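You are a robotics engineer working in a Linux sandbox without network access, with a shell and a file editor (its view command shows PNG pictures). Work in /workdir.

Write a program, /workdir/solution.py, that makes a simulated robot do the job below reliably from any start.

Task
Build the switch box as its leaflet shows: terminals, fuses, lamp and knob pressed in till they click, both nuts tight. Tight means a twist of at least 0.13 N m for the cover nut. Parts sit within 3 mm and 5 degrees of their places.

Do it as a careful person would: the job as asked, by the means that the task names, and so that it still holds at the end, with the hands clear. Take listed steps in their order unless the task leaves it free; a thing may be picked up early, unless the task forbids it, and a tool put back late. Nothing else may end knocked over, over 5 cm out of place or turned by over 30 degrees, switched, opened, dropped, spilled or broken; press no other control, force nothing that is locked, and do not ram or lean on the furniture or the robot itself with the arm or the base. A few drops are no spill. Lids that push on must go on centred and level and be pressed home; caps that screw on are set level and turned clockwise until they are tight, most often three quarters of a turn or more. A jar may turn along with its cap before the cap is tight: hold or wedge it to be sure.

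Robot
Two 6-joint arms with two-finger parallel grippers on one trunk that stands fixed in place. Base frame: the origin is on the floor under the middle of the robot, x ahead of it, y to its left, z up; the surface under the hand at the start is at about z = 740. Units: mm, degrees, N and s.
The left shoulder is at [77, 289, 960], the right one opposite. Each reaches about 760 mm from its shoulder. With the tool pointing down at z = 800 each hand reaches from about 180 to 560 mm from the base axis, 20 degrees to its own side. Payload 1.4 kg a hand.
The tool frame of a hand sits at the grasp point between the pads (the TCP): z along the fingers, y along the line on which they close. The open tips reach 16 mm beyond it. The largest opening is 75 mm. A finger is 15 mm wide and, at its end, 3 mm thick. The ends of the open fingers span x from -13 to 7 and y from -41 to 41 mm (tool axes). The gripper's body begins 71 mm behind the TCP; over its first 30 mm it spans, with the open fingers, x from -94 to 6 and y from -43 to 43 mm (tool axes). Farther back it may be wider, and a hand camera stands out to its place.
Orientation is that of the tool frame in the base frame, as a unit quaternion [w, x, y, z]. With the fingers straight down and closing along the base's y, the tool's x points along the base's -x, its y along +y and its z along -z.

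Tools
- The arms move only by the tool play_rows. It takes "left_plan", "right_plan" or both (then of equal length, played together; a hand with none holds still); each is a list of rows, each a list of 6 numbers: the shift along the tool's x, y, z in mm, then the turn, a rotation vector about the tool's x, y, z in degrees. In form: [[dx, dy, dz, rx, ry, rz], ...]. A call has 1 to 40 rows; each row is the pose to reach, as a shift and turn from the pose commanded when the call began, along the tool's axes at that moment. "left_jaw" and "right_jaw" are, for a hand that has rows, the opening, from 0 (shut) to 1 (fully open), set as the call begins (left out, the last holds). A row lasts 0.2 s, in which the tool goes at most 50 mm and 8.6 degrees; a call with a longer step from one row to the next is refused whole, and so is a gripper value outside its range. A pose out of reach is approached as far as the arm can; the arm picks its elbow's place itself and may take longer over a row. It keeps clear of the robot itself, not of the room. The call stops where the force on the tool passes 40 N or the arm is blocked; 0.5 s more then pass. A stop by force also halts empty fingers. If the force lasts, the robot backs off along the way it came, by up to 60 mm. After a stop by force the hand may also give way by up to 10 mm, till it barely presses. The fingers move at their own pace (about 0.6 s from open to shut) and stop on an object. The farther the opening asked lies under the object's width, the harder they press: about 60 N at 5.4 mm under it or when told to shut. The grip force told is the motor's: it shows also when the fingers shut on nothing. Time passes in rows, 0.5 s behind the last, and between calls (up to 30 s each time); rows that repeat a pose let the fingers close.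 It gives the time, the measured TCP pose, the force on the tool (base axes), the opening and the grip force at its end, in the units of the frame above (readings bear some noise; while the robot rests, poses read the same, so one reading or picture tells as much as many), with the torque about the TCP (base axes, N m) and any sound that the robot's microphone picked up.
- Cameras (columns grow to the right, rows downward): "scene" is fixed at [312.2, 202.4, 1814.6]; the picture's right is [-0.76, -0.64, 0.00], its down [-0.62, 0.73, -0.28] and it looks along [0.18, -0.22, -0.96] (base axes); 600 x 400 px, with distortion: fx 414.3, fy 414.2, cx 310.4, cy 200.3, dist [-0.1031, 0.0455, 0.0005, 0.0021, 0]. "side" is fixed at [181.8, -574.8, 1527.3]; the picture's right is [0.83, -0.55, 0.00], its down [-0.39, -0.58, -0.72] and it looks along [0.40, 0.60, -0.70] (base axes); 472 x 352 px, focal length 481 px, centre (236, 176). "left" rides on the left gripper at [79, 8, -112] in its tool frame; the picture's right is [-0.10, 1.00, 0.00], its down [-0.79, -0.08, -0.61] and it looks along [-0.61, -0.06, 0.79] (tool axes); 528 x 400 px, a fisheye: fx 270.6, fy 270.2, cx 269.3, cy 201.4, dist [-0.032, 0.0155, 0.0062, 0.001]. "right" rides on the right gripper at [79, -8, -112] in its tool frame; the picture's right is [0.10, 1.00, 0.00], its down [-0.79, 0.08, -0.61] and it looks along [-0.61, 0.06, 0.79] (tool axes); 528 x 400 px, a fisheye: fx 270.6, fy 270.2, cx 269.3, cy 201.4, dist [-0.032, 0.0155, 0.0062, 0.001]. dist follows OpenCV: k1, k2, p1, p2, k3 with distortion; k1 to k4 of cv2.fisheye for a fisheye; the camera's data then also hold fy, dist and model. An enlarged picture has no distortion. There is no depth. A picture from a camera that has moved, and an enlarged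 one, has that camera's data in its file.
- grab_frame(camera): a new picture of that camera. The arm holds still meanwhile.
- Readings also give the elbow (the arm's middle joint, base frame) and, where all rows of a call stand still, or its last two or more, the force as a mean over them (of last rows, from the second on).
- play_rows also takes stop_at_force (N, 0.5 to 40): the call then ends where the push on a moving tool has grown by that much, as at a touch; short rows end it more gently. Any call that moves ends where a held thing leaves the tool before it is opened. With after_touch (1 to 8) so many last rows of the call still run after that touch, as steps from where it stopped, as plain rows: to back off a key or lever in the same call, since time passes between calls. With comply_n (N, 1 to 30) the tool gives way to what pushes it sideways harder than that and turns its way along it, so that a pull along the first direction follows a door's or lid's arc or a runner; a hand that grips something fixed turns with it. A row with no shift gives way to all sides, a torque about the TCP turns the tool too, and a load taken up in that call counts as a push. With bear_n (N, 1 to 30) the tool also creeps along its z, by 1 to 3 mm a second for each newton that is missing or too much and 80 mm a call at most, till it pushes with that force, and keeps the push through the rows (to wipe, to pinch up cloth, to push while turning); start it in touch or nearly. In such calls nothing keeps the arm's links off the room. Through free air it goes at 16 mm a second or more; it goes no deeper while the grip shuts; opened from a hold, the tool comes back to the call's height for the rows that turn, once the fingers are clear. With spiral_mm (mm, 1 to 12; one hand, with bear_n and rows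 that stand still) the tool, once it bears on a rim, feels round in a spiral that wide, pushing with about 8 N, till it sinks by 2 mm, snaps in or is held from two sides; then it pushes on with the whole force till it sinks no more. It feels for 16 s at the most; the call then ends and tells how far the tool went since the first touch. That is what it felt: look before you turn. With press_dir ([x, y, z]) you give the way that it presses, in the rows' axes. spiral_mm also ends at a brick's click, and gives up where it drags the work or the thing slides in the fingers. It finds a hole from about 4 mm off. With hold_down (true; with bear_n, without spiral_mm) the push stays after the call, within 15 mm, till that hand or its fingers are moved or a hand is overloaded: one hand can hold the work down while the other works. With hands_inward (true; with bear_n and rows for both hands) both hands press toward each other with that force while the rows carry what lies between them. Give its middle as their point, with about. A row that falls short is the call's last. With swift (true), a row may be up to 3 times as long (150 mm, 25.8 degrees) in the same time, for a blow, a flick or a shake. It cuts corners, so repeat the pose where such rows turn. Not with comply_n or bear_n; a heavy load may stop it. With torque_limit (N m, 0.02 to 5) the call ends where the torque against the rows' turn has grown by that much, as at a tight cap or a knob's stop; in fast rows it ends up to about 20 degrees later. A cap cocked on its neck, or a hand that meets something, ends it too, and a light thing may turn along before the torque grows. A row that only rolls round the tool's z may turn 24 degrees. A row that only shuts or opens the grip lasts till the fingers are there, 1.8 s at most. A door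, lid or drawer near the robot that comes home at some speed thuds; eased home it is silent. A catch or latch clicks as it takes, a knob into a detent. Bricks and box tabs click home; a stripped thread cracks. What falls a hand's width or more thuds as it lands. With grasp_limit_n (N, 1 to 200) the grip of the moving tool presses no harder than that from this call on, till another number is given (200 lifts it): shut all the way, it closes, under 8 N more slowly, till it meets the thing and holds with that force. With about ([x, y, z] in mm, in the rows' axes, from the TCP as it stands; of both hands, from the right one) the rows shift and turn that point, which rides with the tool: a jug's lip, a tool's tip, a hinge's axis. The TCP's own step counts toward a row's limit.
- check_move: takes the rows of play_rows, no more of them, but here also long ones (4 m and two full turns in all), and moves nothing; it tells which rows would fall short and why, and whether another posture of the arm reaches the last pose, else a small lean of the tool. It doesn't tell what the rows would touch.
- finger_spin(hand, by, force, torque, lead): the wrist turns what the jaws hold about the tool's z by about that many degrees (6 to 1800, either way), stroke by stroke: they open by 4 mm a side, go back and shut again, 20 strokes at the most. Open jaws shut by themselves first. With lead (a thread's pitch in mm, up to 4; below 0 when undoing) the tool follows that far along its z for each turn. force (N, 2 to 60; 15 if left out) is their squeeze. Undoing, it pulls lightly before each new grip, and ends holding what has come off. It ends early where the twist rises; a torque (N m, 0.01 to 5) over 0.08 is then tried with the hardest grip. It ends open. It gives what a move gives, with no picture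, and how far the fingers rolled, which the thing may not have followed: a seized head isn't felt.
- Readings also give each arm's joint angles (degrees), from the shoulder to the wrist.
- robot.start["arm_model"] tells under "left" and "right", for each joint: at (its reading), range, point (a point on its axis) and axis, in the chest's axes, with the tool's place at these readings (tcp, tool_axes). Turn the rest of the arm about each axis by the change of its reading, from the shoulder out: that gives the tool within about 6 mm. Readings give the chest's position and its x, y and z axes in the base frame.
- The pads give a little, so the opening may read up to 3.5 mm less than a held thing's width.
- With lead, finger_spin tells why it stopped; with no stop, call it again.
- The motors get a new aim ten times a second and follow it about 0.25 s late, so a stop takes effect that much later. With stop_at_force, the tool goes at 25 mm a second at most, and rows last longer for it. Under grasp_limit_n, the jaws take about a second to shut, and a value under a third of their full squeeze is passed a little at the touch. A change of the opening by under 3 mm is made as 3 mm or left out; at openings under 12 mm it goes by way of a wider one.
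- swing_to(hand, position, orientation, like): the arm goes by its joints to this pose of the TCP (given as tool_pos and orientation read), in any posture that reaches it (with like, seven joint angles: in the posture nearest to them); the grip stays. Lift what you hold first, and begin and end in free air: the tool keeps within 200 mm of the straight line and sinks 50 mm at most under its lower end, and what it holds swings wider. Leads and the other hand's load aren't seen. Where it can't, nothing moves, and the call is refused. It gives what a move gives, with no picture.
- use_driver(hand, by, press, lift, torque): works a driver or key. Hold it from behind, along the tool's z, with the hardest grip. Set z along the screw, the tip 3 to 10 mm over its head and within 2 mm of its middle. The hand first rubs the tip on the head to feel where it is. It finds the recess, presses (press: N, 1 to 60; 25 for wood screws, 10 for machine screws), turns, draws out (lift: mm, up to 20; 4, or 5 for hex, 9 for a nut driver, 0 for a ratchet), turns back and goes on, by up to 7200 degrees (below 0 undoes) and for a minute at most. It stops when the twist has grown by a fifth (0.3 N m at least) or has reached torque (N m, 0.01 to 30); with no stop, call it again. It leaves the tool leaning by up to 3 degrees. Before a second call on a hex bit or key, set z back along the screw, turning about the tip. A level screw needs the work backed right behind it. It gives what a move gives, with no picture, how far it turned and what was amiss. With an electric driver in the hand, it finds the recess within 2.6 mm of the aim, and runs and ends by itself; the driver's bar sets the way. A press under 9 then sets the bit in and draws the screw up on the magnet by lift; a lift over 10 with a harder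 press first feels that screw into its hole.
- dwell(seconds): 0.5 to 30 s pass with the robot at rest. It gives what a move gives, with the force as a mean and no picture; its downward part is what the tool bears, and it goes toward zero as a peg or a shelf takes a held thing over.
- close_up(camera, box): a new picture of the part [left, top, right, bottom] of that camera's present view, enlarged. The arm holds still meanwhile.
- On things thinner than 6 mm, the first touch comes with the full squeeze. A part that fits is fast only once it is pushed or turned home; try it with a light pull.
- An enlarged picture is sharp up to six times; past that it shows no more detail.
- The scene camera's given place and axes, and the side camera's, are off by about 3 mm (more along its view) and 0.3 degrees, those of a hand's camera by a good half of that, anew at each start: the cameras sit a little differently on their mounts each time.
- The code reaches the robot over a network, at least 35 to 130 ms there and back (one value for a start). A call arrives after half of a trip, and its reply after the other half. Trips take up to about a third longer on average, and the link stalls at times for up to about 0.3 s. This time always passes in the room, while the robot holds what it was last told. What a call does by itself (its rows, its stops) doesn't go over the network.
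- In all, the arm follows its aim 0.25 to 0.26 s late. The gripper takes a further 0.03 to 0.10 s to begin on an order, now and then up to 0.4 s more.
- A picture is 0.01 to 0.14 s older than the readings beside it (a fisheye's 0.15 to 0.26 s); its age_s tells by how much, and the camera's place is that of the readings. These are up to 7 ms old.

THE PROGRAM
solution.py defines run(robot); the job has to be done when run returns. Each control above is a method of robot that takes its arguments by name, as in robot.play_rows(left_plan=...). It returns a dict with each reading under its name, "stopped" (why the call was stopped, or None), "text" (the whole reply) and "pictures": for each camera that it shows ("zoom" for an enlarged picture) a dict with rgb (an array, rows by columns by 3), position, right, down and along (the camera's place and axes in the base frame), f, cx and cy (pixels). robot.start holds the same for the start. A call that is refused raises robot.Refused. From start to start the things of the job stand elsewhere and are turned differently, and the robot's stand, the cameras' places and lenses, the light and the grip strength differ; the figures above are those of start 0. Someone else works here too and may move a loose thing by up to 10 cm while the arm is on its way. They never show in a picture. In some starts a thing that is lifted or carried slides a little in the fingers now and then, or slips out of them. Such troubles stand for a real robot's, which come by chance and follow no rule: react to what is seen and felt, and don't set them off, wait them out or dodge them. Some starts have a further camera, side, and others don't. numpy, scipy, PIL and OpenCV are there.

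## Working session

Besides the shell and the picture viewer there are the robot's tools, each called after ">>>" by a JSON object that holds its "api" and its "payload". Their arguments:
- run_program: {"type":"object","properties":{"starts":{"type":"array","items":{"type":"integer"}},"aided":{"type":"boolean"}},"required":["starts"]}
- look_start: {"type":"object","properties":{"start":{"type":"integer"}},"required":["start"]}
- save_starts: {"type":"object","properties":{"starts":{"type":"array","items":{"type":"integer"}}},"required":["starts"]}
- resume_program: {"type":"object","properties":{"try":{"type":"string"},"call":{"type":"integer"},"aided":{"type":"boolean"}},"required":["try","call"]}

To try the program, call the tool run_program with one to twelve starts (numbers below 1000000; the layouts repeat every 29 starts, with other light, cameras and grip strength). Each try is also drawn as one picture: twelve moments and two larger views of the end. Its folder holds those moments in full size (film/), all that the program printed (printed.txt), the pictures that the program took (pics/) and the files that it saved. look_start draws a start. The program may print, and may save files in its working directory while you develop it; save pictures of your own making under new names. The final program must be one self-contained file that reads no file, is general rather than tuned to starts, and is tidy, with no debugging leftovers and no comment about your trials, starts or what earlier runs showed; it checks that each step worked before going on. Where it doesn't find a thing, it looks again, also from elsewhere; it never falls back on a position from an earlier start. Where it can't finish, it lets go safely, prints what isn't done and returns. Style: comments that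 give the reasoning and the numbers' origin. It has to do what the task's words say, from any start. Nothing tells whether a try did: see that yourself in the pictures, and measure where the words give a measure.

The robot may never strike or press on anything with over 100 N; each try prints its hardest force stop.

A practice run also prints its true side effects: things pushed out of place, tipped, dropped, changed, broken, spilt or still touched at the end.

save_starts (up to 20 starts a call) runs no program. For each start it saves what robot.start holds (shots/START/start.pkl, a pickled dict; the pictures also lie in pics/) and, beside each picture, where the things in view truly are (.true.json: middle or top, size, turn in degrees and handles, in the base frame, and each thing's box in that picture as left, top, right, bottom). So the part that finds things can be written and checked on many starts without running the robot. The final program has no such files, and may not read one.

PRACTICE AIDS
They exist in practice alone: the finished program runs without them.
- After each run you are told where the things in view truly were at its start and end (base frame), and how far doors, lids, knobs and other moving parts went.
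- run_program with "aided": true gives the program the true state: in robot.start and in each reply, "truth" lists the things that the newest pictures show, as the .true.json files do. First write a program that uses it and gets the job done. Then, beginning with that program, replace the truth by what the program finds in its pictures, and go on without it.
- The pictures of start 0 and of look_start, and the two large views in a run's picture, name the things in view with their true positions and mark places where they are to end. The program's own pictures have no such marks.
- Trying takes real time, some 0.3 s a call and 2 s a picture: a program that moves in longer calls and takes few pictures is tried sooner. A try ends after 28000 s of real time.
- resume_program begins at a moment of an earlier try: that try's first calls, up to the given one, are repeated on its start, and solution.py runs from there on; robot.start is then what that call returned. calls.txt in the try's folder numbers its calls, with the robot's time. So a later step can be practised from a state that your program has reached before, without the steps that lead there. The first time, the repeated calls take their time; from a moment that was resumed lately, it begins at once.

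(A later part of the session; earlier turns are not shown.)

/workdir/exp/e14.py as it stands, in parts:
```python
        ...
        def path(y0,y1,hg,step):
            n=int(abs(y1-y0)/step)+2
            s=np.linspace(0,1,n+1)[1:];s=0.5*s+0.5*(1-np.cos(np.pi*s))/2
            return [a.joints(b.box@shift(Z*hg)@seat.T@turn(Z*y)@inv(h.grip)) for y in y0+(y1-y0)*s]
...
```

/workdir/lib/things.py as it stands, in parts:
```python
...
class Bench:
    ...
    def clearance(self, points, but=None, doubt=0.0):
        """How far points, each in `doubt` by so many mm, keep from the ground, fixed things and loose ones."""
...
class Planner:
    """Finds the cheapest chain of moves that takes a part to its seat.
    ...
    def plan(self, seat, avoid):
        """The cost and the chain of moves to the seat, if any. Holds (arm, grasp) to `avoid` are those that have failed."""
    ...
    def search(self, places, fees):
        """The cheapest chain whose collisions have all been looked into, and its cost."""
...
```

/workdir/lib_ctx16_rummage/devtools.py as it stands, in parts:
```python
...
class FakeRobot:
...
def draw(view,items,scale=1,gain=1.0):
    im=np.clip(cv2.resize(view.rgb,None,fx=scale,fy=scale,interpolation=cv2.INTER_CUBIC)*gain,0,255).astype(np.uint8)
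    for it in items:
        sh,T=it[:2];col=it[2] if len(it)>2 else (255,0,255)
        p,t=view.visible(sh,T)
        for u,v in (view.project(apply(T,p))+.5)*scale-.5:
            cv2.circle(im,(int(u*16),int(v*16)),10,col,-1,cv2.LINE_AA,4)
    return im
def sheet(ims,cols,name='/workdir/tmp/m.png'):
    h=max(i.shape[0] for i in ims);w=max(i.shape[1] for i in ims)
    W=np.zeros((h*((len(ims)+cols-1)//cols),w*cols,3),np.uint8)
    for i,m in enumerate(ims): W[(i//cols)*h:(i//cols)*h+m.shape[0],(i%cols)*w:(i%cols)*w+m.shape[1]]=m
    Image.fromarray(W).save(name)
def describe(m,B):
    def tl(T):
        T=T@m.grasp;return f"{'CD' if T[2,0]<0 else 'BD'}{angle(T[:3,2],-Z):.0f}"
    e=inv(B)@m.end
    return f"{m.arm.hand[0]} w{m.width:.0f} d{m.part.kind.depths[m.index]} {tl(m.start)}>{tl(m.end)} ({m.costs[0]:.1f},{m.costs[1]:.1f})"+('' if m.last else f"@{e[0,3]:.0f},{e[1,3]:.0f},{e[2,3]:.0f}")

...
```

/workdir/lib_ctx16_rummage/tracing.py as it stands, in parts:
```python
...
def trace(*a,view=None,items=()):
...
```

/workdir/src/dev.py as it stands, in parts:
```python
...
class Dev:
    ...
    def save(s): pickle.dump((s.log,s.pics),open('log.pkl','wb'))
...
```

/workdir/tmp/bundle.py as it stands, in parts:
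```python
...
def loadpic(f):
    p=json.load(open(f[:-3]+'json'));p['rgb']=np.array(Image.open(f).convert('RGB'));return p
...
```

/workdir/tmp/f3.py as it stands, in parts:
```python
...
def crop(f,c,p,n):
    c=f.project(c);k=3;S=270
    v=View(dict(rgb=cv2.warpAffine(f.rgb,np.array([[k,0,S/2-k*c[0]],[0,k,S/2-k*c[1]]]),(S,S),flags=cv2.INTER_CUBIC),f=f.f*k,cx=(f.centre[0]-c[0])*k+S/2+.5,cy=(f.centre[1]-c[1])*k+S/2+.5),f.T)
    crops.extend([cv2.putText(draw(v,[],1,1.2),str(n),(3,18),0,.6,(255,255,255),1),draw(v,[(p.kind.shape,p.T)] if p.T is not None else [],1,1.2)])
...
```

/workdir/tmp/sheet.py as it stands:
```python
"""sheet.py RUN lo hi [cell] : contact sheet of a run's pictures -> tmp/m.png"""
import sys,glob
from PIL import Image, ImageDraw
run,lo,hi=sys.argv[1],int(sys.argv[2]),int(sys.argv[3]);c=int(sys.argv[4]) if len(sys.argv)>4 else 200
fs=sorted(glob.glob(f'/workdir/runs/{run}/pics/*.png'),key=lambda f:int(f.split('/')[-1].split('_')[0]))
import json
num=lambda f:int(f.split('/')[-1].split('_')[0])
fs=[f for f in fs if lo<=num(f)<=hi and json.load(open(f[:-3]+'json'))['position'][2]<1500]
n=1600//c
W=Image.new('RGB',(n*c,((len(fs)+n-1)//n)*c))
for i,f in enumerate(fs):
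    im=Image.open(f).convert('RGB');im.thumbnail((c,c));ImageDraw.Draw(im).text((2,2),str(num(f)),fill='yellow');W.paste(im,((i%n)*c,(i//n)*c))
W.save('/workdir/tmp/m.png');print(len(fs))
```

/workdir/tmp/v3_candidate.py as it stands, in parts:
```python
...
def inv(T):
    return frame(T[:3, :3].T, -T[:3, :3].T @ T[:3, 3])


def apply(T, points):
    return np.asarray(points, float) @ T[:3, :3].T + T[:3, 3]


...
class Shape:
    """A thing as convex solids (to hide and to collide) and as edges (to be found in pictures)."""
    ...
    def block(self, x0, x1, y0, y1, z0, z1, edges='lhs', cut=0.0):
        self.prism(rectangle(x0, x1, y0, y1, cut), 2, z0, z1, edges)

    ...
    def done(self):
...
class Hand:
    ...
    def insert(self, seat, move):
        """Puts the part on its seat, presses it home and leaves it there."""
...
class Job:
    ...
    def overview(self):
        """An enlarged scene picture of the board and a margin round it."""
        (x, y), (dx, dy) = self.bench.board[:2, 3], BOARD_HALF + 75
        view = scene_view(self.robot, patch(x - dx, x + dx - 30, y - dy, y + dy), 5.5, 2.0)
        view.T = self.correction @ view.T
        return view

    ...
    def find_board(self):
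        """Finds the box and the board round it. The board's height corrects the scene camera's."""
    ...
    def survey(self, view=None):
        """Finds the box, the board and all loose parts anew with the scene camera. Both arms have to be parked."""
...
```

```bash
cd /workdir && sed -n '140,345p' runs/053_start246/calls.txt | awk '{printf "%s %s %s; ", $1,$2,$4}'; echo; ls runs/053_start246/pics | grep png | tr '\n' ' '; python3 tmp/sheet.py 053_start246 150 450 320
```

```text
140 309.2 play_rows; 141 310.7 play_rows; 142 312.1 play_rows; 143 313.4 play_rows; 144 315.0 play_rows; 145 316.9 play_rows; 146 318.1 play_rows; 147 319.1 play_rows; 148 321.8 play_rows; 149 321.9 close_up; 150 322.2 close_up; 151 333.6 play_rows; 152 334.4 swing_to; 153 339.8 play_rows; 154 339.8 close_up; 155 345.4 play_rows; 156 345.5 grab_frame; 157 345.5 close_up; 158 345.6 close_up; 159 345.6 close_up; 160 345.7 close_up; 161 345.8 close_up; 162 345.8 close_up; 163 345.9 close_up; 164 346.0 close_up; 165 346.0 close_up; 166 346.1 close_up; 167 346.1 close_up; 168 346.2 close_up; 169 376.2 grab_frame; 170 376.3 close_up; 171 376.3 close_up; 172 376.4 close_up; 173 376.5 close_up; 174 376.5 close_up; 175 376.6 close_up; 176 376.6 close_up; 177 376.7 close_up; 178 376.8 close_up; 179 376.8 close_up; 180 376.9 close_up; 181 376.9 close_up; 182 407.0 grab_frame; 183 407.0 close_up; 184 407.1 close_up; 185 407.1 close_up; 186 407.2 close_up; 187 407.3 close_up; 188 407.3 close_up; 189 407.4 close_up; 190 407.4 close_up; 191 407.5 close_up; 192 407.6 close_up; 193 407.6 close_up; 194 407.7 close_up; 195 437.7 grab_frame; 196 437.8 close_up; 197 437.8 close_up; 198 437.9 close_up; 199 437.9 close_up; 200 438.0 close_up; 201 438.1 close_up; 202 438.1 close_up; 203 438.2 close_up; 204 438.2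 close_up; 205 438.3 close_up; 206 438.4 close_up; 207 438.4 close_up; 208 469.2 swing_to; 209 472.9 play_rows; 210 473.0 close_up; 211 474.2 play_rows; 212 476.9 play_rows; 213 480.7 play_rows; 214 480.7 grab_frame; 215 480.8 close_up; 216 480.8 close_up; 217 480.9 close_up; 218 480.9 close_up; 219 481.0 close_up; 220 481.1 close_up; 221 481.1 close_up; 222 481.2 close_up; 223 481.2 close_up; 224 481.3 close_up; 225 481.4 close_up; 226 481.4 close_up; 227 511.5 grab_frame; 228 511.5 close_up; 229 511.6 close_up; 230 511.6 close_up; 231 511.7 close_up; 232 511.8 close_up; 233 511.8 close_up; 234 511.9 close_up; 235 511.9 close_up; 236 512.0 close_up; 237 512.0 close_up; 238 512.1 close_up; 239 512.2 close_up; 240 542.2 grab_frame; 241 542.2 close_up; 242 542.3 close_up; 243 542.4 close_up; 244 542.4 close_up; 245 542.5 close_up; 246 542.5 close_up; 247 542.6 close_up; 248 542.7 close_up; 249 542.7 close_up; 250 542.8 close_up; 251 542.9 close_up; 252 542.9 close_up; 253 572.9 grab_frame; 254 573.0 close_up; 255 573.1 close_up; 256 573.1 close_up; 257 573.2 close_up; 258 573.2 close_up; 259 573.3 close_up; 260 573.4 close_up; 261 573.4 close_up; 262 573.5 close_up; 263 573.5 close_up; 264 573.6 close_up; 265 573.7 close_up; 266 603.7 grab_frame; 267 603.8 close_up; 268 603.8 close_up; 269 603.9 close_up; 270 603.9 close_up; 271 604.0 close_up; 272 604.0 close_up; 273 604.1 close_up; 274 604.2 close_up; 275 604.2 close_up; 276 604.3 close_up; 277 604.4 close_up; 278 604.4 close_up; 279 634.5 grab_frame; 280 634.5 close_up; 281 634.6 close_up; 282 634.7 close_up; 283 634.7 close_up; 284 634.8 close_up; 285 634.8 close_up; 286 634.9 close_up; 287 635.0 close_up; 288 635.0 close_up; 289 635.1 close_up; 290 635.2 close_up; 291 635.2 close_up; 292 665.2 grab_frame; 293 665.3 close_up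; 294 665.4 close_up; 295 665.4 close_up; 296 665.5 close_up; 297 665.5 close_up; 298 665.6 close_up; 299 665.7 close_up; 300 665.7 close_up; 301 665.8 close_up; 302 665.8 close_up; 303 665.9 close_up; 304 666.0 close_up; 305 696.0 grab_frame; 306 696.0 close_up; 307 696.1 close_up; 308 696.2 close_up; 309 696.2 close_up; 310 696.3 close_up; 311 696.3 close_up; 312 696.4 close_up; 313 696.5 close_up; 314 696.5 close_up; 315 696.6 close_up; 316 696.6 close_up; 317 696.7 close_up; 318 726.7 grab_frame; 319 726.8 close_up; 320 726.9 close_up; 321 726.9 close_up; 322 727.0 close_up; 323 727.0 close_up; 324 727.1 close_up; 325 727.2 close_up; 326 727.2 close_up; 327 727.3 close_up; 328 727.3 close_up; 329 727.4 close_up; 330 727.5 close_up; 331 757.5 grab_frame; 332 757.6 close_up; 333 757.6 close_up; 334 757.7 close_up; 335 757.7 close_up; 336 757.8 close_up; 337 757.8 close_up; 338 757.9 close_up; 339 758.0 close_up; 340 758.0 close_up; 341 758.1 close_up; 342 758.1 close_up; 343 758.2 close_up; 
000_left.png 000_right.png 000_scene.png 000_side.png 003_scene.png 004_zoom.png 005_zoom.png 006_zoom.png 007_scene.png 008_zoom.png 009_zoom.png 010_zoom.png 011_zoom.png 012_zoom.png 013_zoom.png 014_zoom.png 015_zoom.png 016_zoom.png 017_zoom.png 018_zoom.png 019_zoom.png 022_zoom.png 023_zoom.png 025_zoom.png 028_zoom.png 030_zoom.png 033_zoom.png 039_zoom.png 040_zoom.png 042_zoom.png 045_zoom.png 047_zoom.png 050_zoom.png 057_zoom.png 068_zoom.png 078_zoom.png 089_zoom.png 097_zoom.png 106_zoom.png 107_zoom.png 110_zoom.png 111_zoom.png 123_zoom.png 124_zoom.png 129_zoom.png 138_zoom.png 149_zoom.png 159_zoom.png 160_zoom.png 163_zoom.png 164_zoom.png 175_zoom.png 176_zoom.png 181_zoom.png 183_scene.png 184_zoom.png 185_zoom.png 186_zoom.png 187_zoom.png 188_zoom.png 189_zoom.png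 190_zoom.png 191_zoom.png 192_zoom.png 193_zoom.png 194_zoom.png 195_zoom.png 196_scene.png 197_zoom.png 198_zoom.png 199_zoom.png 200_zoom.png 201_zoom.png 202_zoom.png 203_zoom.png 204_zoom.png 205_zoom.png 206_zoom.png 207_zoom.png 208_zoom.png 209_scene.png 210_zoom.png 211_zoom.png 212_zoom.png 213_zoom.png 214_zoom.png 215_zoom.png 216_zoom.png 217_zoom.png 218_zoom.png 219_zoom.png 220_zoom.png 221_zoom.png 222_scene.png 223_zoom.png 224_zoom.png 225_zoom.png 226_zoom.png 227_zoom.png 228_zoom.png 229_zoom.png 230_zoom.png 231_zoom.png 232_zoom.png 233_zoom.png 234_zoom.png 238_zoom.png 242_scene.png 243_zoom.png 244_zoom.png 245_zoom.png 246_zoom.png 247_zoom.png 248_zoom.png 249_zoom.png 250_zoom.png 251_zoom.png 252_zoom.png 253_zoom.png 254_zoom.png 255_scene.png 256_zoom.png 257_zoom.png 258_zoom.png 259_zoom.png 260_zoom.png 261_zoom.png 262_zoom.png 263_zoom.png 264_zoom.png 265_zoom.png 266_zoom.png 267_zoom.png 268_scene.png 269_zoom.png 270_zoom.png 271_zoom.png 272_zoom.png 273_zoom.png 274_zoom.png 275_zoom.png 276_zoom.png 277_zoom.png 278_zoom.png 279_zoom.png 280_zoom.png 281_scene.png 282_zoom.png 283_zoom.png 284_zoom.png 285_zoom.png 286_zoom.png 287_zoom.png 288_zoom.png 289_zoom.png 290_zoom.png 291_zoom.png 292_zoom.png 293_zoom.png 294_scene.png 295_zoom.png 296_zoom.png 297_zoom.png 298_zoom.png 299_zoom.png 300_zoom.png 301_zoom.png 302_zoom.png 303_zoom.png 304_zoom.png 305_zoom.png 306_zoom.png 307_scene.png 308_zoom.png 309_zoom.png 310_zoom.png 311_zoom.png 312_zoom.png 313_zoom.png 314_zoom.png 315_zoom.png 316_zoom.png 317_zoom.png 318_zoom.png 319_zoom.png 320_scene.png 321_zoom.png 322_zoom.png 323_zoom.png 324_zoom.png 325_zoom.png 326_zoom.png 327_zoom.png 328_zoom.png 329_zoom.png 330_zoom.png 331_zoom.png 332_zoom.png 333_scene.png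 334_zoom.png 335_zoom.png 336_zoom.png 337_zoom.png 338_zoom.png 339_zoom.png 340_zoom.png 341_zoom.png 342_zoom.png 343_zoom.png 344_zoom.png 345_zoom.png 346_scene.png 347_zoom.png 348_zoom.png 349_zoom.png 350_zoom.png 351_zoom.png 352_zoom.png 353_zoom.png 354_zoom.png 355_zoom.png 356_zoom.png 357_zoom.png 358_zoom.png 359_scene.png 360_zoom.png 361_zoom.png 362_zoom.png 363_zoom.png 364_zoom.png 365_zoom.png 366_zoom.png 367_zoom.png 368_zoom.png 369_zoom.png 370_zoom.png 371_zoom.png 8
```

```bash
cd /workdir && cat lib/devtools.py; cat tmp/rebuild.py; cat tmp/bundle.py | head -40; grep -n -A22 "^def scene_view" lib/vision.py; grep -n -B1 -A14 -E "^def (joint_room|trunk_room|ik)\b" lib/geometry.py; grep -n -A8 "SURROUNDINGS" lib/models.py; python3 - <<'E'
from PIL import Image
W=Image.new('RGB',(1500,500))
for i,n in enumerate(('181','238')):
    im=Image.open(f'/workdir/runs/053_start246/pics/{n}_zoom.png').convert('RGB');im.thumbnail((500,500));W.paste(im,(i*500,0))
im=Image.open('/workdir/runs/053_start246/pics/242_scene.png').convert('RGB').crop((330,100,530,300)).resize((500,500),Image.LANCZOS);W.paste(im,(1000,0))
W.save('/workdir/tmp/m.png')
E
```

```text
import sys,json,glob,pickle,time
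from things import *
from PIL import Image
np.set_printoptions(precision=2,suppress=True,linewidth=200)
KINDS={'cover panel':COVER,'cable grommet':GROMMET,'cover nut':NUT,'fuse carrier':FUSE,'pilot lamp':LAMP,'fluted knob':KNOB,'grey terminal':TERMINAL,'blue terminal':TERMINAL,'green terminal':TERMINAL}
TONES={'cover panel':'pale','cable grommet':'dark','cover nut':'brass','fuse carrier':'pale','pilot lamp':'red','fluted knob':'dark','grey terminal':'pale','blue terminal':'blue','green terminal':'green'}
def truth_of(i):
    th={}
    for f in glob.glob(f'/workdir/shots/{i%29}/pics/*.true.json'):
        for t in json.load(open(f))['things']: th[(t['name'],tuple(t['centre']))]=t
    return list(th.values())
def truth_bench(th):
    c=[t for t in th if t['name']=='switch box'][0]['centre'];B=shift([c[0],c[1],752]);parts=[]
    for t in th:
        if t['name'] in KINDS:
            k=KINDS[t['name']];T=shift(t['centre'])@turn(Z*(t['yaw']+90))@turn(X*t['tilt'])
            if k is COVER: T=shift([t['centre'][0],t['centre'][1],767])
            parts.append(Part(t['name'],k,TONES[t['name']],T))
    return Bench(parts,B,B)
class FakeRobot:
    def __init__(s,i): s.start=pickle.load(open(f'/workdir/shots/{i}/start.pkl','rb'))
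def draw(view,items,scale=1,gain=1.0):
    im=np.clip(cv2.resize(view.rgb,None,fx=scale,fy=scale,interpolation=cv2.INTER_CUBIC)*gain,0,255).astype(np.uint8)
    for it in items:
        sh,T=it[:2];col=it[2] if len(it)>2 else (255,0,255)
        p,t=view.visible(sh,T)
        for u,v in (view.project(apply(T,p))+.5)*scale-.5:
            cv2.circle(im,(int(u*16),int(v*16)),10,col,-1,cv2.LINE_AA,4)
    return im
def sheet(ims,cols,name='/workdir/tmp/m.png'):
    h=max(i.shape[0] for i in ims);w=max(i.shape[1] for i in ims)
    W=np.zeros((h*((len(ims)+cols-1)//cols),w*cols,3),np.uint8)
    for i,m in enumerate(ims): W[(i//cols)*h:(i//cols)*h+m.shape[0],(i%cols)*w:(i%cols)*w+m.shape[1]]=m
    Image.fromarray(W).save(name)
def describe(m,B):
    def tl(T):
        T=T@m.grasp;return f"{'CD' if T[2,0]<0 else 'BD'}{angle(T[:3,2],-Z):.0f}"
    e=inv(B)@m.end
    return f"{m.arm.hand[0]} w{m.width:.0f} d{m.part.kind.depths[m.index]} {tl(m.start)}>{tl(m.end)} ({m.costs[0]:.1f},{m.costs[1]:.1f})"+('' if m.last else f"@{e[0,3]:.0f},{e[1,3]:.0f},{e[2,3]:.0f}")

def load_dbg(f):
    import things
    d=pickle.load(open(f,'rb'))
    def sh(n,w=0): return gripper_shape(round(w)) if n=='gripper' else getattr(things,n) if n.isupper() else getattr(things,n.upper()).shape
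    v=View(dict(rgb=d['rgb'],f=d['f'],cx=d['centre'][0]+.5,cy=d['centre'][1]+.5),d['T'],[(sh(n,w),T,g) for n,T,g,w in d['screens']])
    return d['what'],v,d['items']
"""Rebuilds the stored scenes from the raw tiles with the present scene_view."""
import sys;sys.path.insert(0,'/workdir/tmp')
from bundle import *
import job
class Replay:
    def __init__(s,run,first=0):
        s.z=[f for f in sorted(glob.glob(f'{run}/pics/*_zoom.png'))][first:];s.ref=loadpic(sorted(glob.glob(f'{run}/pics/*_scene.png'))[-1]);s.start={'pictures':{'scene':s.ref}}
    def grab_frame(s,camera): return {'pictures':{'scene':s.ref}}
    def close_up(s,camera,box): return {'pictures':{'zoom':loadpic(s.z.pop(0))}}
def grid(x0,x1,y0,y1,z): return np.array(list(itertools.product(np.linspace(x0,x1,30),np.linspace(y0,y1,50),[z])))
def store(n,vs): pickle.dump([dict(rgb=x.rgb,f=x.f,cx=x.centre[0]+.5,cy=x.centre[1]+.5,T=x.T) for x in vs],open(f'/workdir/tmp/scenes/{n}.pkl','wb'))
if __name__=='__main__':
    import os;os.makedirs('/workdir/tmp/scenes',exist_ok=True)
    for f in glob.glob('/workdir/runs/*/scene.pkl'):
        run=f[:-10];n=int(run.split('start')[1]);th=truth_of(n);r=Replay(run)
        by=[t for t in th if t['name']=='assembly board'][0]['centre'][1]
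        store(n,[scene_view(r,grid(330,720,-300,330,752),2.5,1.0),scene_view(r,grid(521-235,521+185,by-385,by+400,752),5.5,2.0)])
    r=Replay('/workdir/runs/026_start5');c=scene_view(r,job.patch(330,720,-300,330),2.5,1.0)
    x,y=job.locate(c,BOX,shift((520,20,752)),160).T[:2,3];dx,dy=BOARD_HALF+75
    store(5,[c,scene_view(r,job.patch(x-dx,x+dx-30,y-dy,y+dy),5.5,2.0)])
import sys;sys.path.insert(0,'/workdir/lib')
from devtools import *
from types import SimpleNamespace as NS
def loadpic(f):
    p=json.load(open(f[:-3]+'json'));p['rgb']=np.array(Image.open(f).convert('RGB'));return p
def loadview(f):
    p=loadpic(f);return View(p,camera_frame(p))
def bundle(build,par,groups,free,blurs=(4,3,2,1.5,1.2,1.2),sig=2.):
    p0=dict(par);par=dict(par)
    for blur in blurs:
      for it in range(2):
        sh=build(NS(**par));n=len(free);N=n+6*len(groups);H=np.zeros((N,N));b=np.zeros(N);fs=[]
        shs=[build(NS(**dict(par,**{k:par[k]+1e-3}))) for k in free]
        for g,(views,T,*_) in enumerate(groups):
            for v in views:
                p,t=v.visible(sh,T)
                if len(p)<4: continue
                eye=apply(inv(T),v.T[:3,3]);E=sh.edges(eye)[0];keep=cKDTree(E).query(p)[1]
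                miss,w,S=v.misses(p,t,T,blur)
                J=np.zeros((len(p),N));J[:,n+6*g:n+6*g+6]=S
                for i,s2 in enumerate(shs):
                    e=s2.edges(eye)[0]
                    if len(e)==len(E): J[:,i]=((e[keep]-p)/1e-3*S[:,:3]).sum(1)
                H+=(J*w[:,None]).T@J/blur**2;b+=(J*w[:,None]).T@miss/blur**2;fs.append(w.mean())
        H[range(n),range(n)]+=1/sig**2;b[:n]+=np.array([p0[k]-par[k] for k in free])/sig**2
        H[range(n,N),range(n,N)]+=1e-2
        for g,G in enumerate(groups):
            if len(G)>2:
                K=np.linalg.inv(G[3])*4;sl=slice(n+6*g,n+6*g+6);H[sl,sl]+=K;b[sl]-=K@untwist(inv(G[2])@G[1])
        d=np.linalg.solve(H,b)
        for i,k in enumerate(free): par[k]+=d[i]
        for g in range(len(groups)): groups[g][1]=groups[g][1]@twist(d[n+6*g:n+6*g+6])
    sd=np.sqrt(np.diag(np.linalg.inv(H)))
    print(' '.join(f'{k}={par[k]:.2f}({sd[i]:.2f})' for i,k in enumerate(free)),'found',np.round(np.mean(fs),2),np.round(fs[-6:],2))
    return par
def pnp(view,obj,uv):
    K=np.array([[view.f,0,view.centre[0]],[0,view.f,view.centre[1]],[0,0,1]])
    ok,r,t=cv2.solvePnP(np.array(obj,float),np.array(uv,float),K,None,flags=cv2.SOLVEPNP_SQPNP)
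    return view.T@frame(cv2.Rodrigues(r)[0],t.ravel())

191:def scene_view(robot, points, zoom, scale):
192-    """Enlarged scene pictures that cover the points, joined into one view straight down with `scale` pixels a mm."""
193-    lens = robot.grab_frame(camera='scene')['pictures']['scene']
194-    size, axes = np.array(lens['rgb'].shape[1::-1]), camera_frame(lens)[:3, :3]
195-    T = frame(np.c_[-Y, -X, -Z], lens['position'])
196-    f = scale * (T[2, 3] - points[:, 2].min())
197-    seen = apply(inv(T), points)
198-    uv = seen[:, :2] / seen[:, 2:] * f
199-    lens_matrix = np.c_[np.eye(3, 2) * f, np.r_[-uv.min(axis=0), 1]]
200-    rgb = np.zeros((*np.ptp(uv, axis=0).astype(int)[::-1], 3), np.uint8)
201-    # The tiles overlap by an eighth, since an enlarged picture doesn't bend as the whole one does.
202-    uv = np.clip(lens_pixels(lens, apply(inv(camera_frame(lens)), points)), 0, size)
203-    half, pitch = size / zoom / 2, size / zoom * 7 / 8
204-    for tile in np.unique((uv - uv.min(axis=0)) // pitch, axis=0):
205-        middle = np.clip(uv.min(axis=0) + (tile + 0.5) * pitch, half, size - half)
206-        picture = robot.close_up(camera='scene', box=[int(v) for v in np.r_[middle - half, middle + half]])['pictures']['zoom']
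207-        view = View(picture, camera_frame(picture))
208-        # Each picture has its own exposure; that of the whole one is taken for all.
209-        some = view.grid(30)
210-        whole = sample(lens['rgb'], lens_pixels(lens, view.rays(some) @ axes * 1000))
211-        gain = np.median((whole + 1) / (sample(view.rgb, some) + 1))
212-        warp = lens_matrix @ T[:3, :3].T @ view.T[:3, :3] @ np.linalg.inv(np.c_[np.eye(3, 2) * view.f, np.r_[view.centre, 1]])
213-        cv2.warpPerspective(cv2.convertScaleAbs(view.rgb, alpha=gain), warp, rgb.shape[1::-1], rgb,
128-
129:def ik(hand, T):
130-    """The joints for one tool pose or an array of them. Out of reach, the elbow comes out straight."""
131-    R = T[..., :3, :3]
132-    wrist = T[..., :3, 3] - R @ TCP - BASE[hand]
133-    azimuth = np.arctan2(wrist[..., 1], wrist[..., 0])
134-    c, s = np.cos(azimuth)[..., None], np.sin(azimuth)[..., None]
135-    R = R @ DOWN
136-    out, across = c * R[..., 0, :] + s * R[..., 1, :], c * R[..., 1, :] - s * R[..., 0, :]
137-    pitch = np.arctan2(out[..., 2], R[..., 2, 2])
138-    x = norm(wrist[..., :2]) - SHOULDER_OUT + WRIST * np.sin(pitch)
139-    z = wrist[..., 2] + WRIST * np.cos(pitch)
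140-    fore = norm(FOREARM)
141-    bend = np.arccos(np.clip((x * x + z * z - UPPER_ARM ** 2 - fore ** 2) / (2 * UPPER_ARM * fore), -1, 1))
142-    shoulder = np.arctan2(x, z) - np.arctan2(fore * np.sin(bend), UPPER_ARM + fore * np.cos(bend))
143-    elbow = bend + np.arctan2(FOREARM[2], FOREARM[0])
--
147-
148:def joint_room(q):
149-    """How far the nearest joint is from its limit. Near straight, the elbow's degrees are worth less."""
150-    return np.minimum((q - JOINT_LOW) * [1, 1, 0.3, 1, 1, 1], JOINT_HIGH - q).min(axis=-1)
151-
152-
153:def trunk_room(T):
154-    """How far the camera and the wrist keep from the trunk, in about the degrees that it takes them to get there.
155-
156-    The robot holds the camera at an x of 200 and the wrist at 185; the readings may be 10 mm off."""
157-    camera, wrist = (T[..., 0, :] @ np.r_[point, 1] for point in (CAMERA, -TCP))
158-    return np.minimum(camera - 210, wrist - 195) / 4
159-
160-
161-def pointing(p, yaw=0.0, lean=0.0):
162-    """A tool pose: fingers down, then leaning away from the robot and turned about the vertical."""
163-    return frame(rot(Z * yaw) @ rot(-Y * lean) @ DOWN, p)
164-
165-
166-def weight_torques(hand, q):
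167-    """Rough torques (N m) of the links' weights on the joints; only their pattern matters."""
170:BOX, FIXTURES, GROUND, SURROUNDINGS = box_shape(), fixtures_shape(), ground_shape(), surroundings_shape()
171-
172-# A finger is a wedge with a flat inner face. Rows: the tool's z, the x of its slanted back, its thickness.
173-TIP, FINGER_FRONT = 16.0, 6.5
174-FINGER = np.array([(TIP, -5.5, 2.6), (0, -19, 5.0), (-14, -28, 7.8), (-30, -49, 18), (-50, -94, 26), (-66, -94, 26)])
175-PAD = 0.4                                      # a finger's face lies this much outside the opening read
176-
177-
178-@functools.lru_cache(None)
```

View /workdir/tmp/m.png

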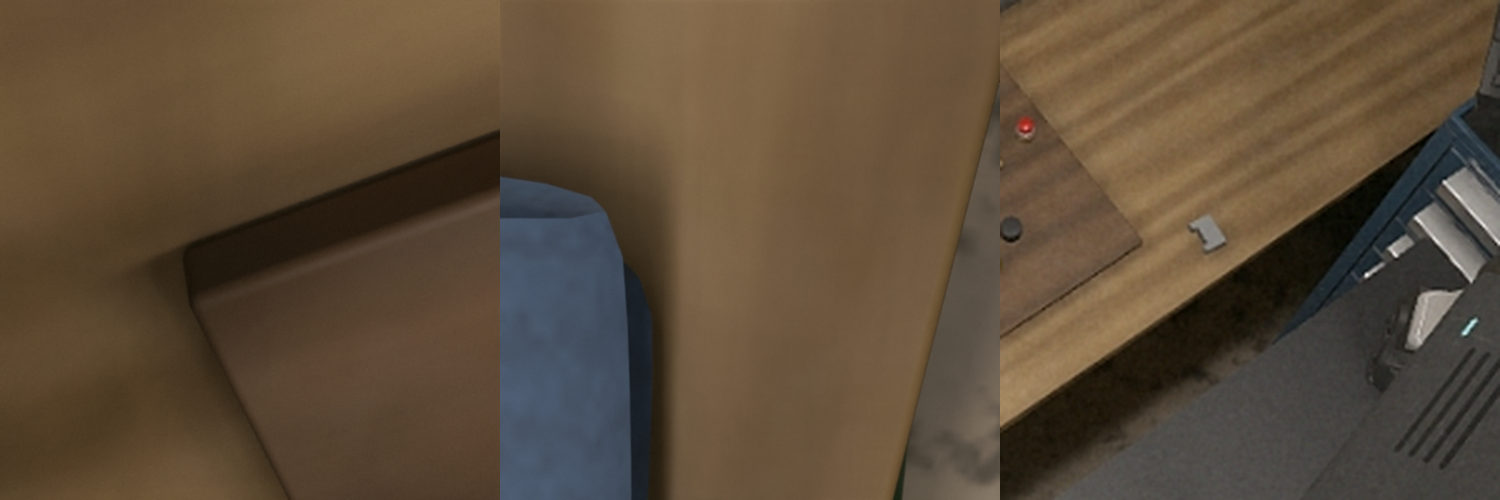

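```bash
cd /workdir && grep -n -A16 "^def surroundings_shape" lib/models.py; grep -n -A8 "^def ground_shape" lib/models.py; grep -n "BOARD_HALF" lib/models.py; sed -n '214,222p' lib/vision.py; cat lib/tracing.py | head -50
cat > tmp/r246.py <<'E'
import sys;sys.path.insert(0,'/workdir/tmp')
from rebuild import *
import tracing,os
run='/workdir/runs/053_start246'
class Rp:
    Refused=KeyError
    def __init__(s,first):
        s.start=FakeRobot(246%29).start;s.start['pictures']['scene']=loadpic(f'{run}/pics/000_scene.png')
        s.f=[f for f in sorted(glob.glob(f'{run}/pics/*.png')) if int(f.split('/')[-1][:3])>=first]
    def grab_frame(s,camera): return {'pictures':{'scene':loadpic(s.f.pop(0))}}
    def close_up(s,camera,box): return {'pictures':{'zoom':loadpic(s.f.pop(0))}}
r=Rp(3);j=job.Job(r);j.survey(j.find_board())
b=j.bench
for p,seat in j.steps[:2]: p.T=b.box@seat.T;p.seated=True
ims=[]
for first in (183,196,242,255):
    j.robot=Rp(first);v=j.overview();j.survey(v);p=b.parts[2]
    print(first,None if p.T is None else p.T[:3,3]);v.screens=[]
    ims.append(draw(v,[(p.kind.shape,p.T) for p in b.parts if p.T is not None]))
sheet(ims[:1],1)
E
python3 tmp/r246.py
```

```text
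81:def surroundings_shape():
82-    """Room that is left to other things: all behind the board, and a low layer off its ends."""
83-    s = Shape(8.0)
84-    x, y = BOARD_HALF
85-    s.block(x + 35, 600, -900, 900, -BOARD, 300, '')
86-    for m in (1, -1):
87-        s.block(-x - 40, 600, m * (y + 60), m * 900, -BOARD, 30, '')
88-    return s.done()
89-
90-
91-# A part's frame has its origin in the part's middle and stands as the part does in the finished box.
92-def terminal_shape():
93-    s = Shape(1.3)
94-    s.soft_block((-20, -7, -8), (20, 7, 14), 0.8)
95-    for m in (1, -1):
96-        s.prism([(m * 20, -8), (m * 20, -14), (m * 13.4, -14), (m * 11.3, -10.9), (m * 11.3, -8)], 1, -7, 7)
97-        s.circle(m * 9, 0, 14.4, 3.2)
73:def ground_shape():
74-    """The board and the table under it."""
75-    s = Shape(8.0)
76-    s.block(*np.c_[-BOARD_HALF, BOARD_HALF].ravel(), -BOARD, 0, 'h')
77-    s.block(-600, 600, -900, 900, -BOARD - 50, -BOARD, '')
78-    return s.done()
79-
80-
81-def surroundings_shape():
13:BOARD, BOARD_HALF = 12.0, np.array([160.0, 330.0])      # its thickness, and half its size round the box
76:    s.block(*np.c_[-BOARD_HALF, BOARD_HALF].ravel(), -BOARD, 0, 'h')
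84:    x, y = BOARD_HALF
                            cv2.INTER_LINEAR, cv2.BORDER_TRANSPARENT)
    return View({'rgb': rgb, 'f': f, 'cx': lens_matrix[0, 2] + 0.5, 'cy': lens_matrix[1, 2] + 0.5}, T)
"""Development only: lines with trace(...) are stripped from the final program."""
import numpy as np,os,time,pickle
np.set_printoptions(precision=2,suppress=True,linewidth=250)
S=dict(n=0,on=False,robot=None,t0=time.time(),pics=True)
def fmt(a):
    if isinstance(a,(float,np.floating)): return f'{a:.2f}'
    return str(a)
def trace(*a,view=None,items=()):
    if not S['on']: return
    tag=''
    if view is not None and S['pics']:
        from devtools import draw,Image
        S['n']+=1;tag=f" #{S['n']}";os.makedirs('dbg',exist_ok=True)
        Image.fromarray(draw(view,items,1.5,1.4)).save(f"dbg/{S['n']:03d}.jpg",quality=88)
        import things
        names={id(getattr(things,k)):k for k in('BOX','FIXTURES')};names.update({id(k.shape):k.name for k in vars(things).values() if type(k).__name__=='Kind'})
        def nm(sh): return names.get(id(sh),'gripper')
        with open(f"dbg/{S['n']:03d}.pkl",'wb') as f: pickle.dump(dict(what=a[0],call=S['robot'].calls if S['robot'] else 0,rgb=view.rgb,f=view.f,centre=view.centre,T=view.T,items=[(nm(i[0]),i[1]) for i in items],screens=[(nm(sh),T,g,sh.high[1] if nm(sh)!='gripper' else 2*(abs(sh.hulls[0][0,1])-.4)) for sh,T,g in view.screens]),f)
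    r=S['robot']
    with open('trace.txt','a') as f: print(f"[{r.calls if r else ''} {time.time()-S['t0']:.0f}s]",*map(fmt,a),tag,file=f)
class Counting:
    def __init__(s,robot): s.r=robot;s.start=robot.start;s.Refused=robot.Refused;s.calls=0;s.time=0;s.truth=robot.start.get('truth');S['robot']=s;S['on']=True
    def __getattr__(s,n):
        f=getattr(s.r,n)
        def g(**k):
            r=f(**k);s.calls+=1;s.last=r
            if r.get('truth'): s.truth=r['truth']
            s.time=r.get('time_s',getattr(s,'time',0))
            return r
        return g

def checkpoint(obj,tag=''):
    """Saves the program's state, so that resume_program can go on from this call."""
    r=S['robot']
    if not S['on'] or r is None: return
    os.makedirs('ckpt',exist_ok=True)
    class P(pickle.Pickler):
        def persistent_id(s,o):
            if o is r: return 'robot'
            if o is r.Refused: return 'refused'
            if type(o).__name__=='Kind': return 'kind:'+o.name
            if isinstance(o,dict) and 'pictures' in o and 'text' in o: return 'reply'
    with open(f'ckpt/{r.calls:04d}.pkl','wb') as f: P(f).dump((obj,S['n']))
    trace('CKPT',r.calls,tag,'t=',getattr(r,'time',0))
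def restore(robot,name,call):
    import things
    r=Counting(robot);r.calls=call
    class U(pickle.Unpickler):
        def persistent_load(s,i):
            if i=='robot': return r
183 [ 330.71 -286.73  747.  ]
196 [ 330.73 -286.71  747.  ]
242 [305.4  517.26 747.  ]
255 [ 330.71 -286.72  747.  ]
```

View /workdir/tmp/m.png

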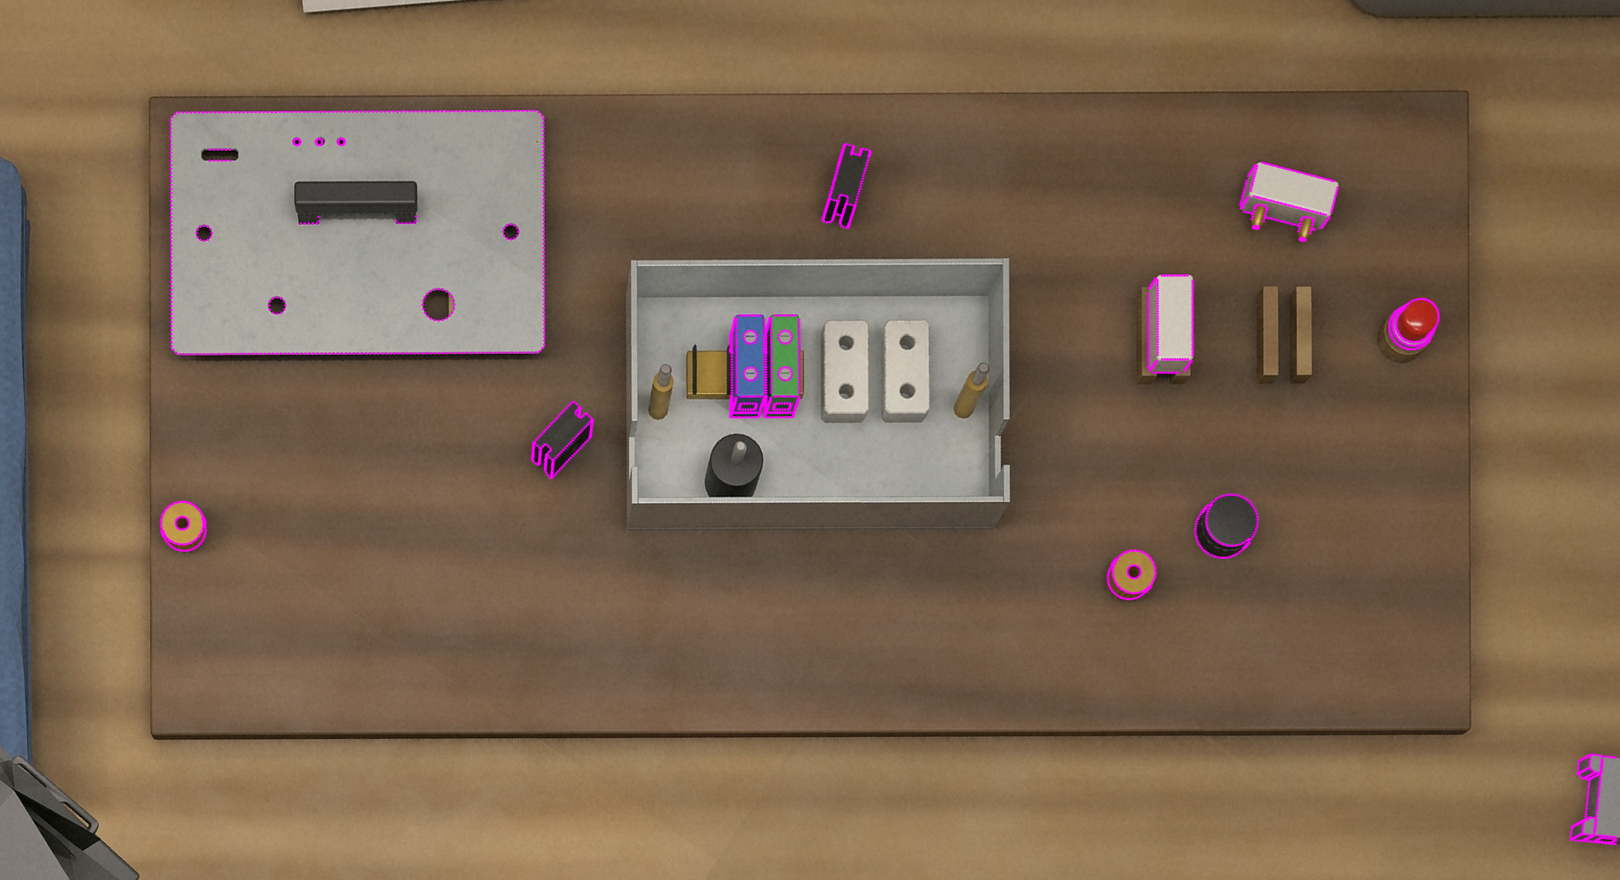

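```bash
cd /workdir && cat >> tmp/r246.py <<'E'
j.robot=Rp(183);j.survey();p,seat=j.steps[2]
print('local',apply(inv(b.board),p.T[:3,3]),'gap to surroundings',b.clearance(apply(p.T,p.kind.shape.skin),p))
print('plan',Planner(b,list(j.hands),p).plan(seat,[])[0])
import things
S0=things.SURROUNDINGS;s=Shape(8.0);s.block(195,600,-900,900,-12,300,'');things.SURROUNDINGS=s.done()
c,m=Planner(b,list(j.hands),p).plan(seat,[]);print('without end strips',c,[describe(x,b.box) for x in m])
E
python3 tmp/r246.py
python3 - <<'E'
import glob,re
for f in sorted(glob.glob('/workdir/runs/*/trace.txt')):
    L=open(f).read().splitlines();last={}
    pend=None
    for l in L:
        m=re.search(r'\] found (.*?) [-\d.]+ [-\d.]+ \[(.*?)\]',l)
        if m:
            v=[float(x) for x in m.group(2).split()][:3]
            if pend and pend[0]==m.group(1):
                olds=pend[1]
                d=min(((v[0]-o[0])**2+(v[1]-o[1])**2)**.5 for o in olds) if olds else 0
                if d>15: print(f.split('/')[-2],m.group(1),[[round(x) for x in o] for o in olds[-2:]],'->',[round(x) for x in v],round(d));pend=None
            last.setdefault(m.group(1),[]).append(v)
        m=re.search(r'TROUBLE (.*?) the .* is not where it was',l)
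        if m: pend=(m.group(1),list(last.get(m.group(1),[])))
E
```

```text
183 [ 330.71 -286.73  747.  ]
196 [ 330.73 -286.71  747.  ]
242 [305.4  517.26 747.  ]
255 [ 330.71 -286.72  747.  ]
local [-194.62 -401.58   -5.04] gap to surroundings [np.float64(-0.042532920837402344), 25.0, np.float64(-13.959181785583496)]
plan inf
without end strips 2.7721102995637024 ['r w40 d1.5 BD35>CD55 (0.0,0.0)@-130,150,14', 'l w40 d4.0 CD20>CD20 (0.0,0.3)']
027_start38 fuse carrier [[551, -239, 761], [331, -176, 749]] -> [569, -270, 766] 35
034_start85 cable grommet [[338, 50, 747], [520, 287, 765]] -> [428, 255, 765] 97
035_start68 fuse carrier [[606, -90, 761], [509, -105, 761]] -> [641, -142, 761] 62
037_start45 blue terminal [[349, -64, 754]] -> [316, 16, 747] 86
037_start53 cable grommet [[373, -37, 765], [399, 166, 765]] -> [439, -97, 765] 89
043_start124 cable grommet [[635, 91, 765], [383, 228, 765]] -> [430, 153, 765] 88
046_start144 blue terminal [[529, -190, 759]] -> [435, -115, 759] 120
046_start152 cover nut [[455, 276, 760], [350, -188, 748]] -> [316, -125, 748] 71
046_start169 cover nut [[314, -262, 748], [432, 292, 760]] -> [463, -223, 763] 154
051_start219 blue terminal [[342, -69, 754]] -> [309, -120, 747] 61
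```

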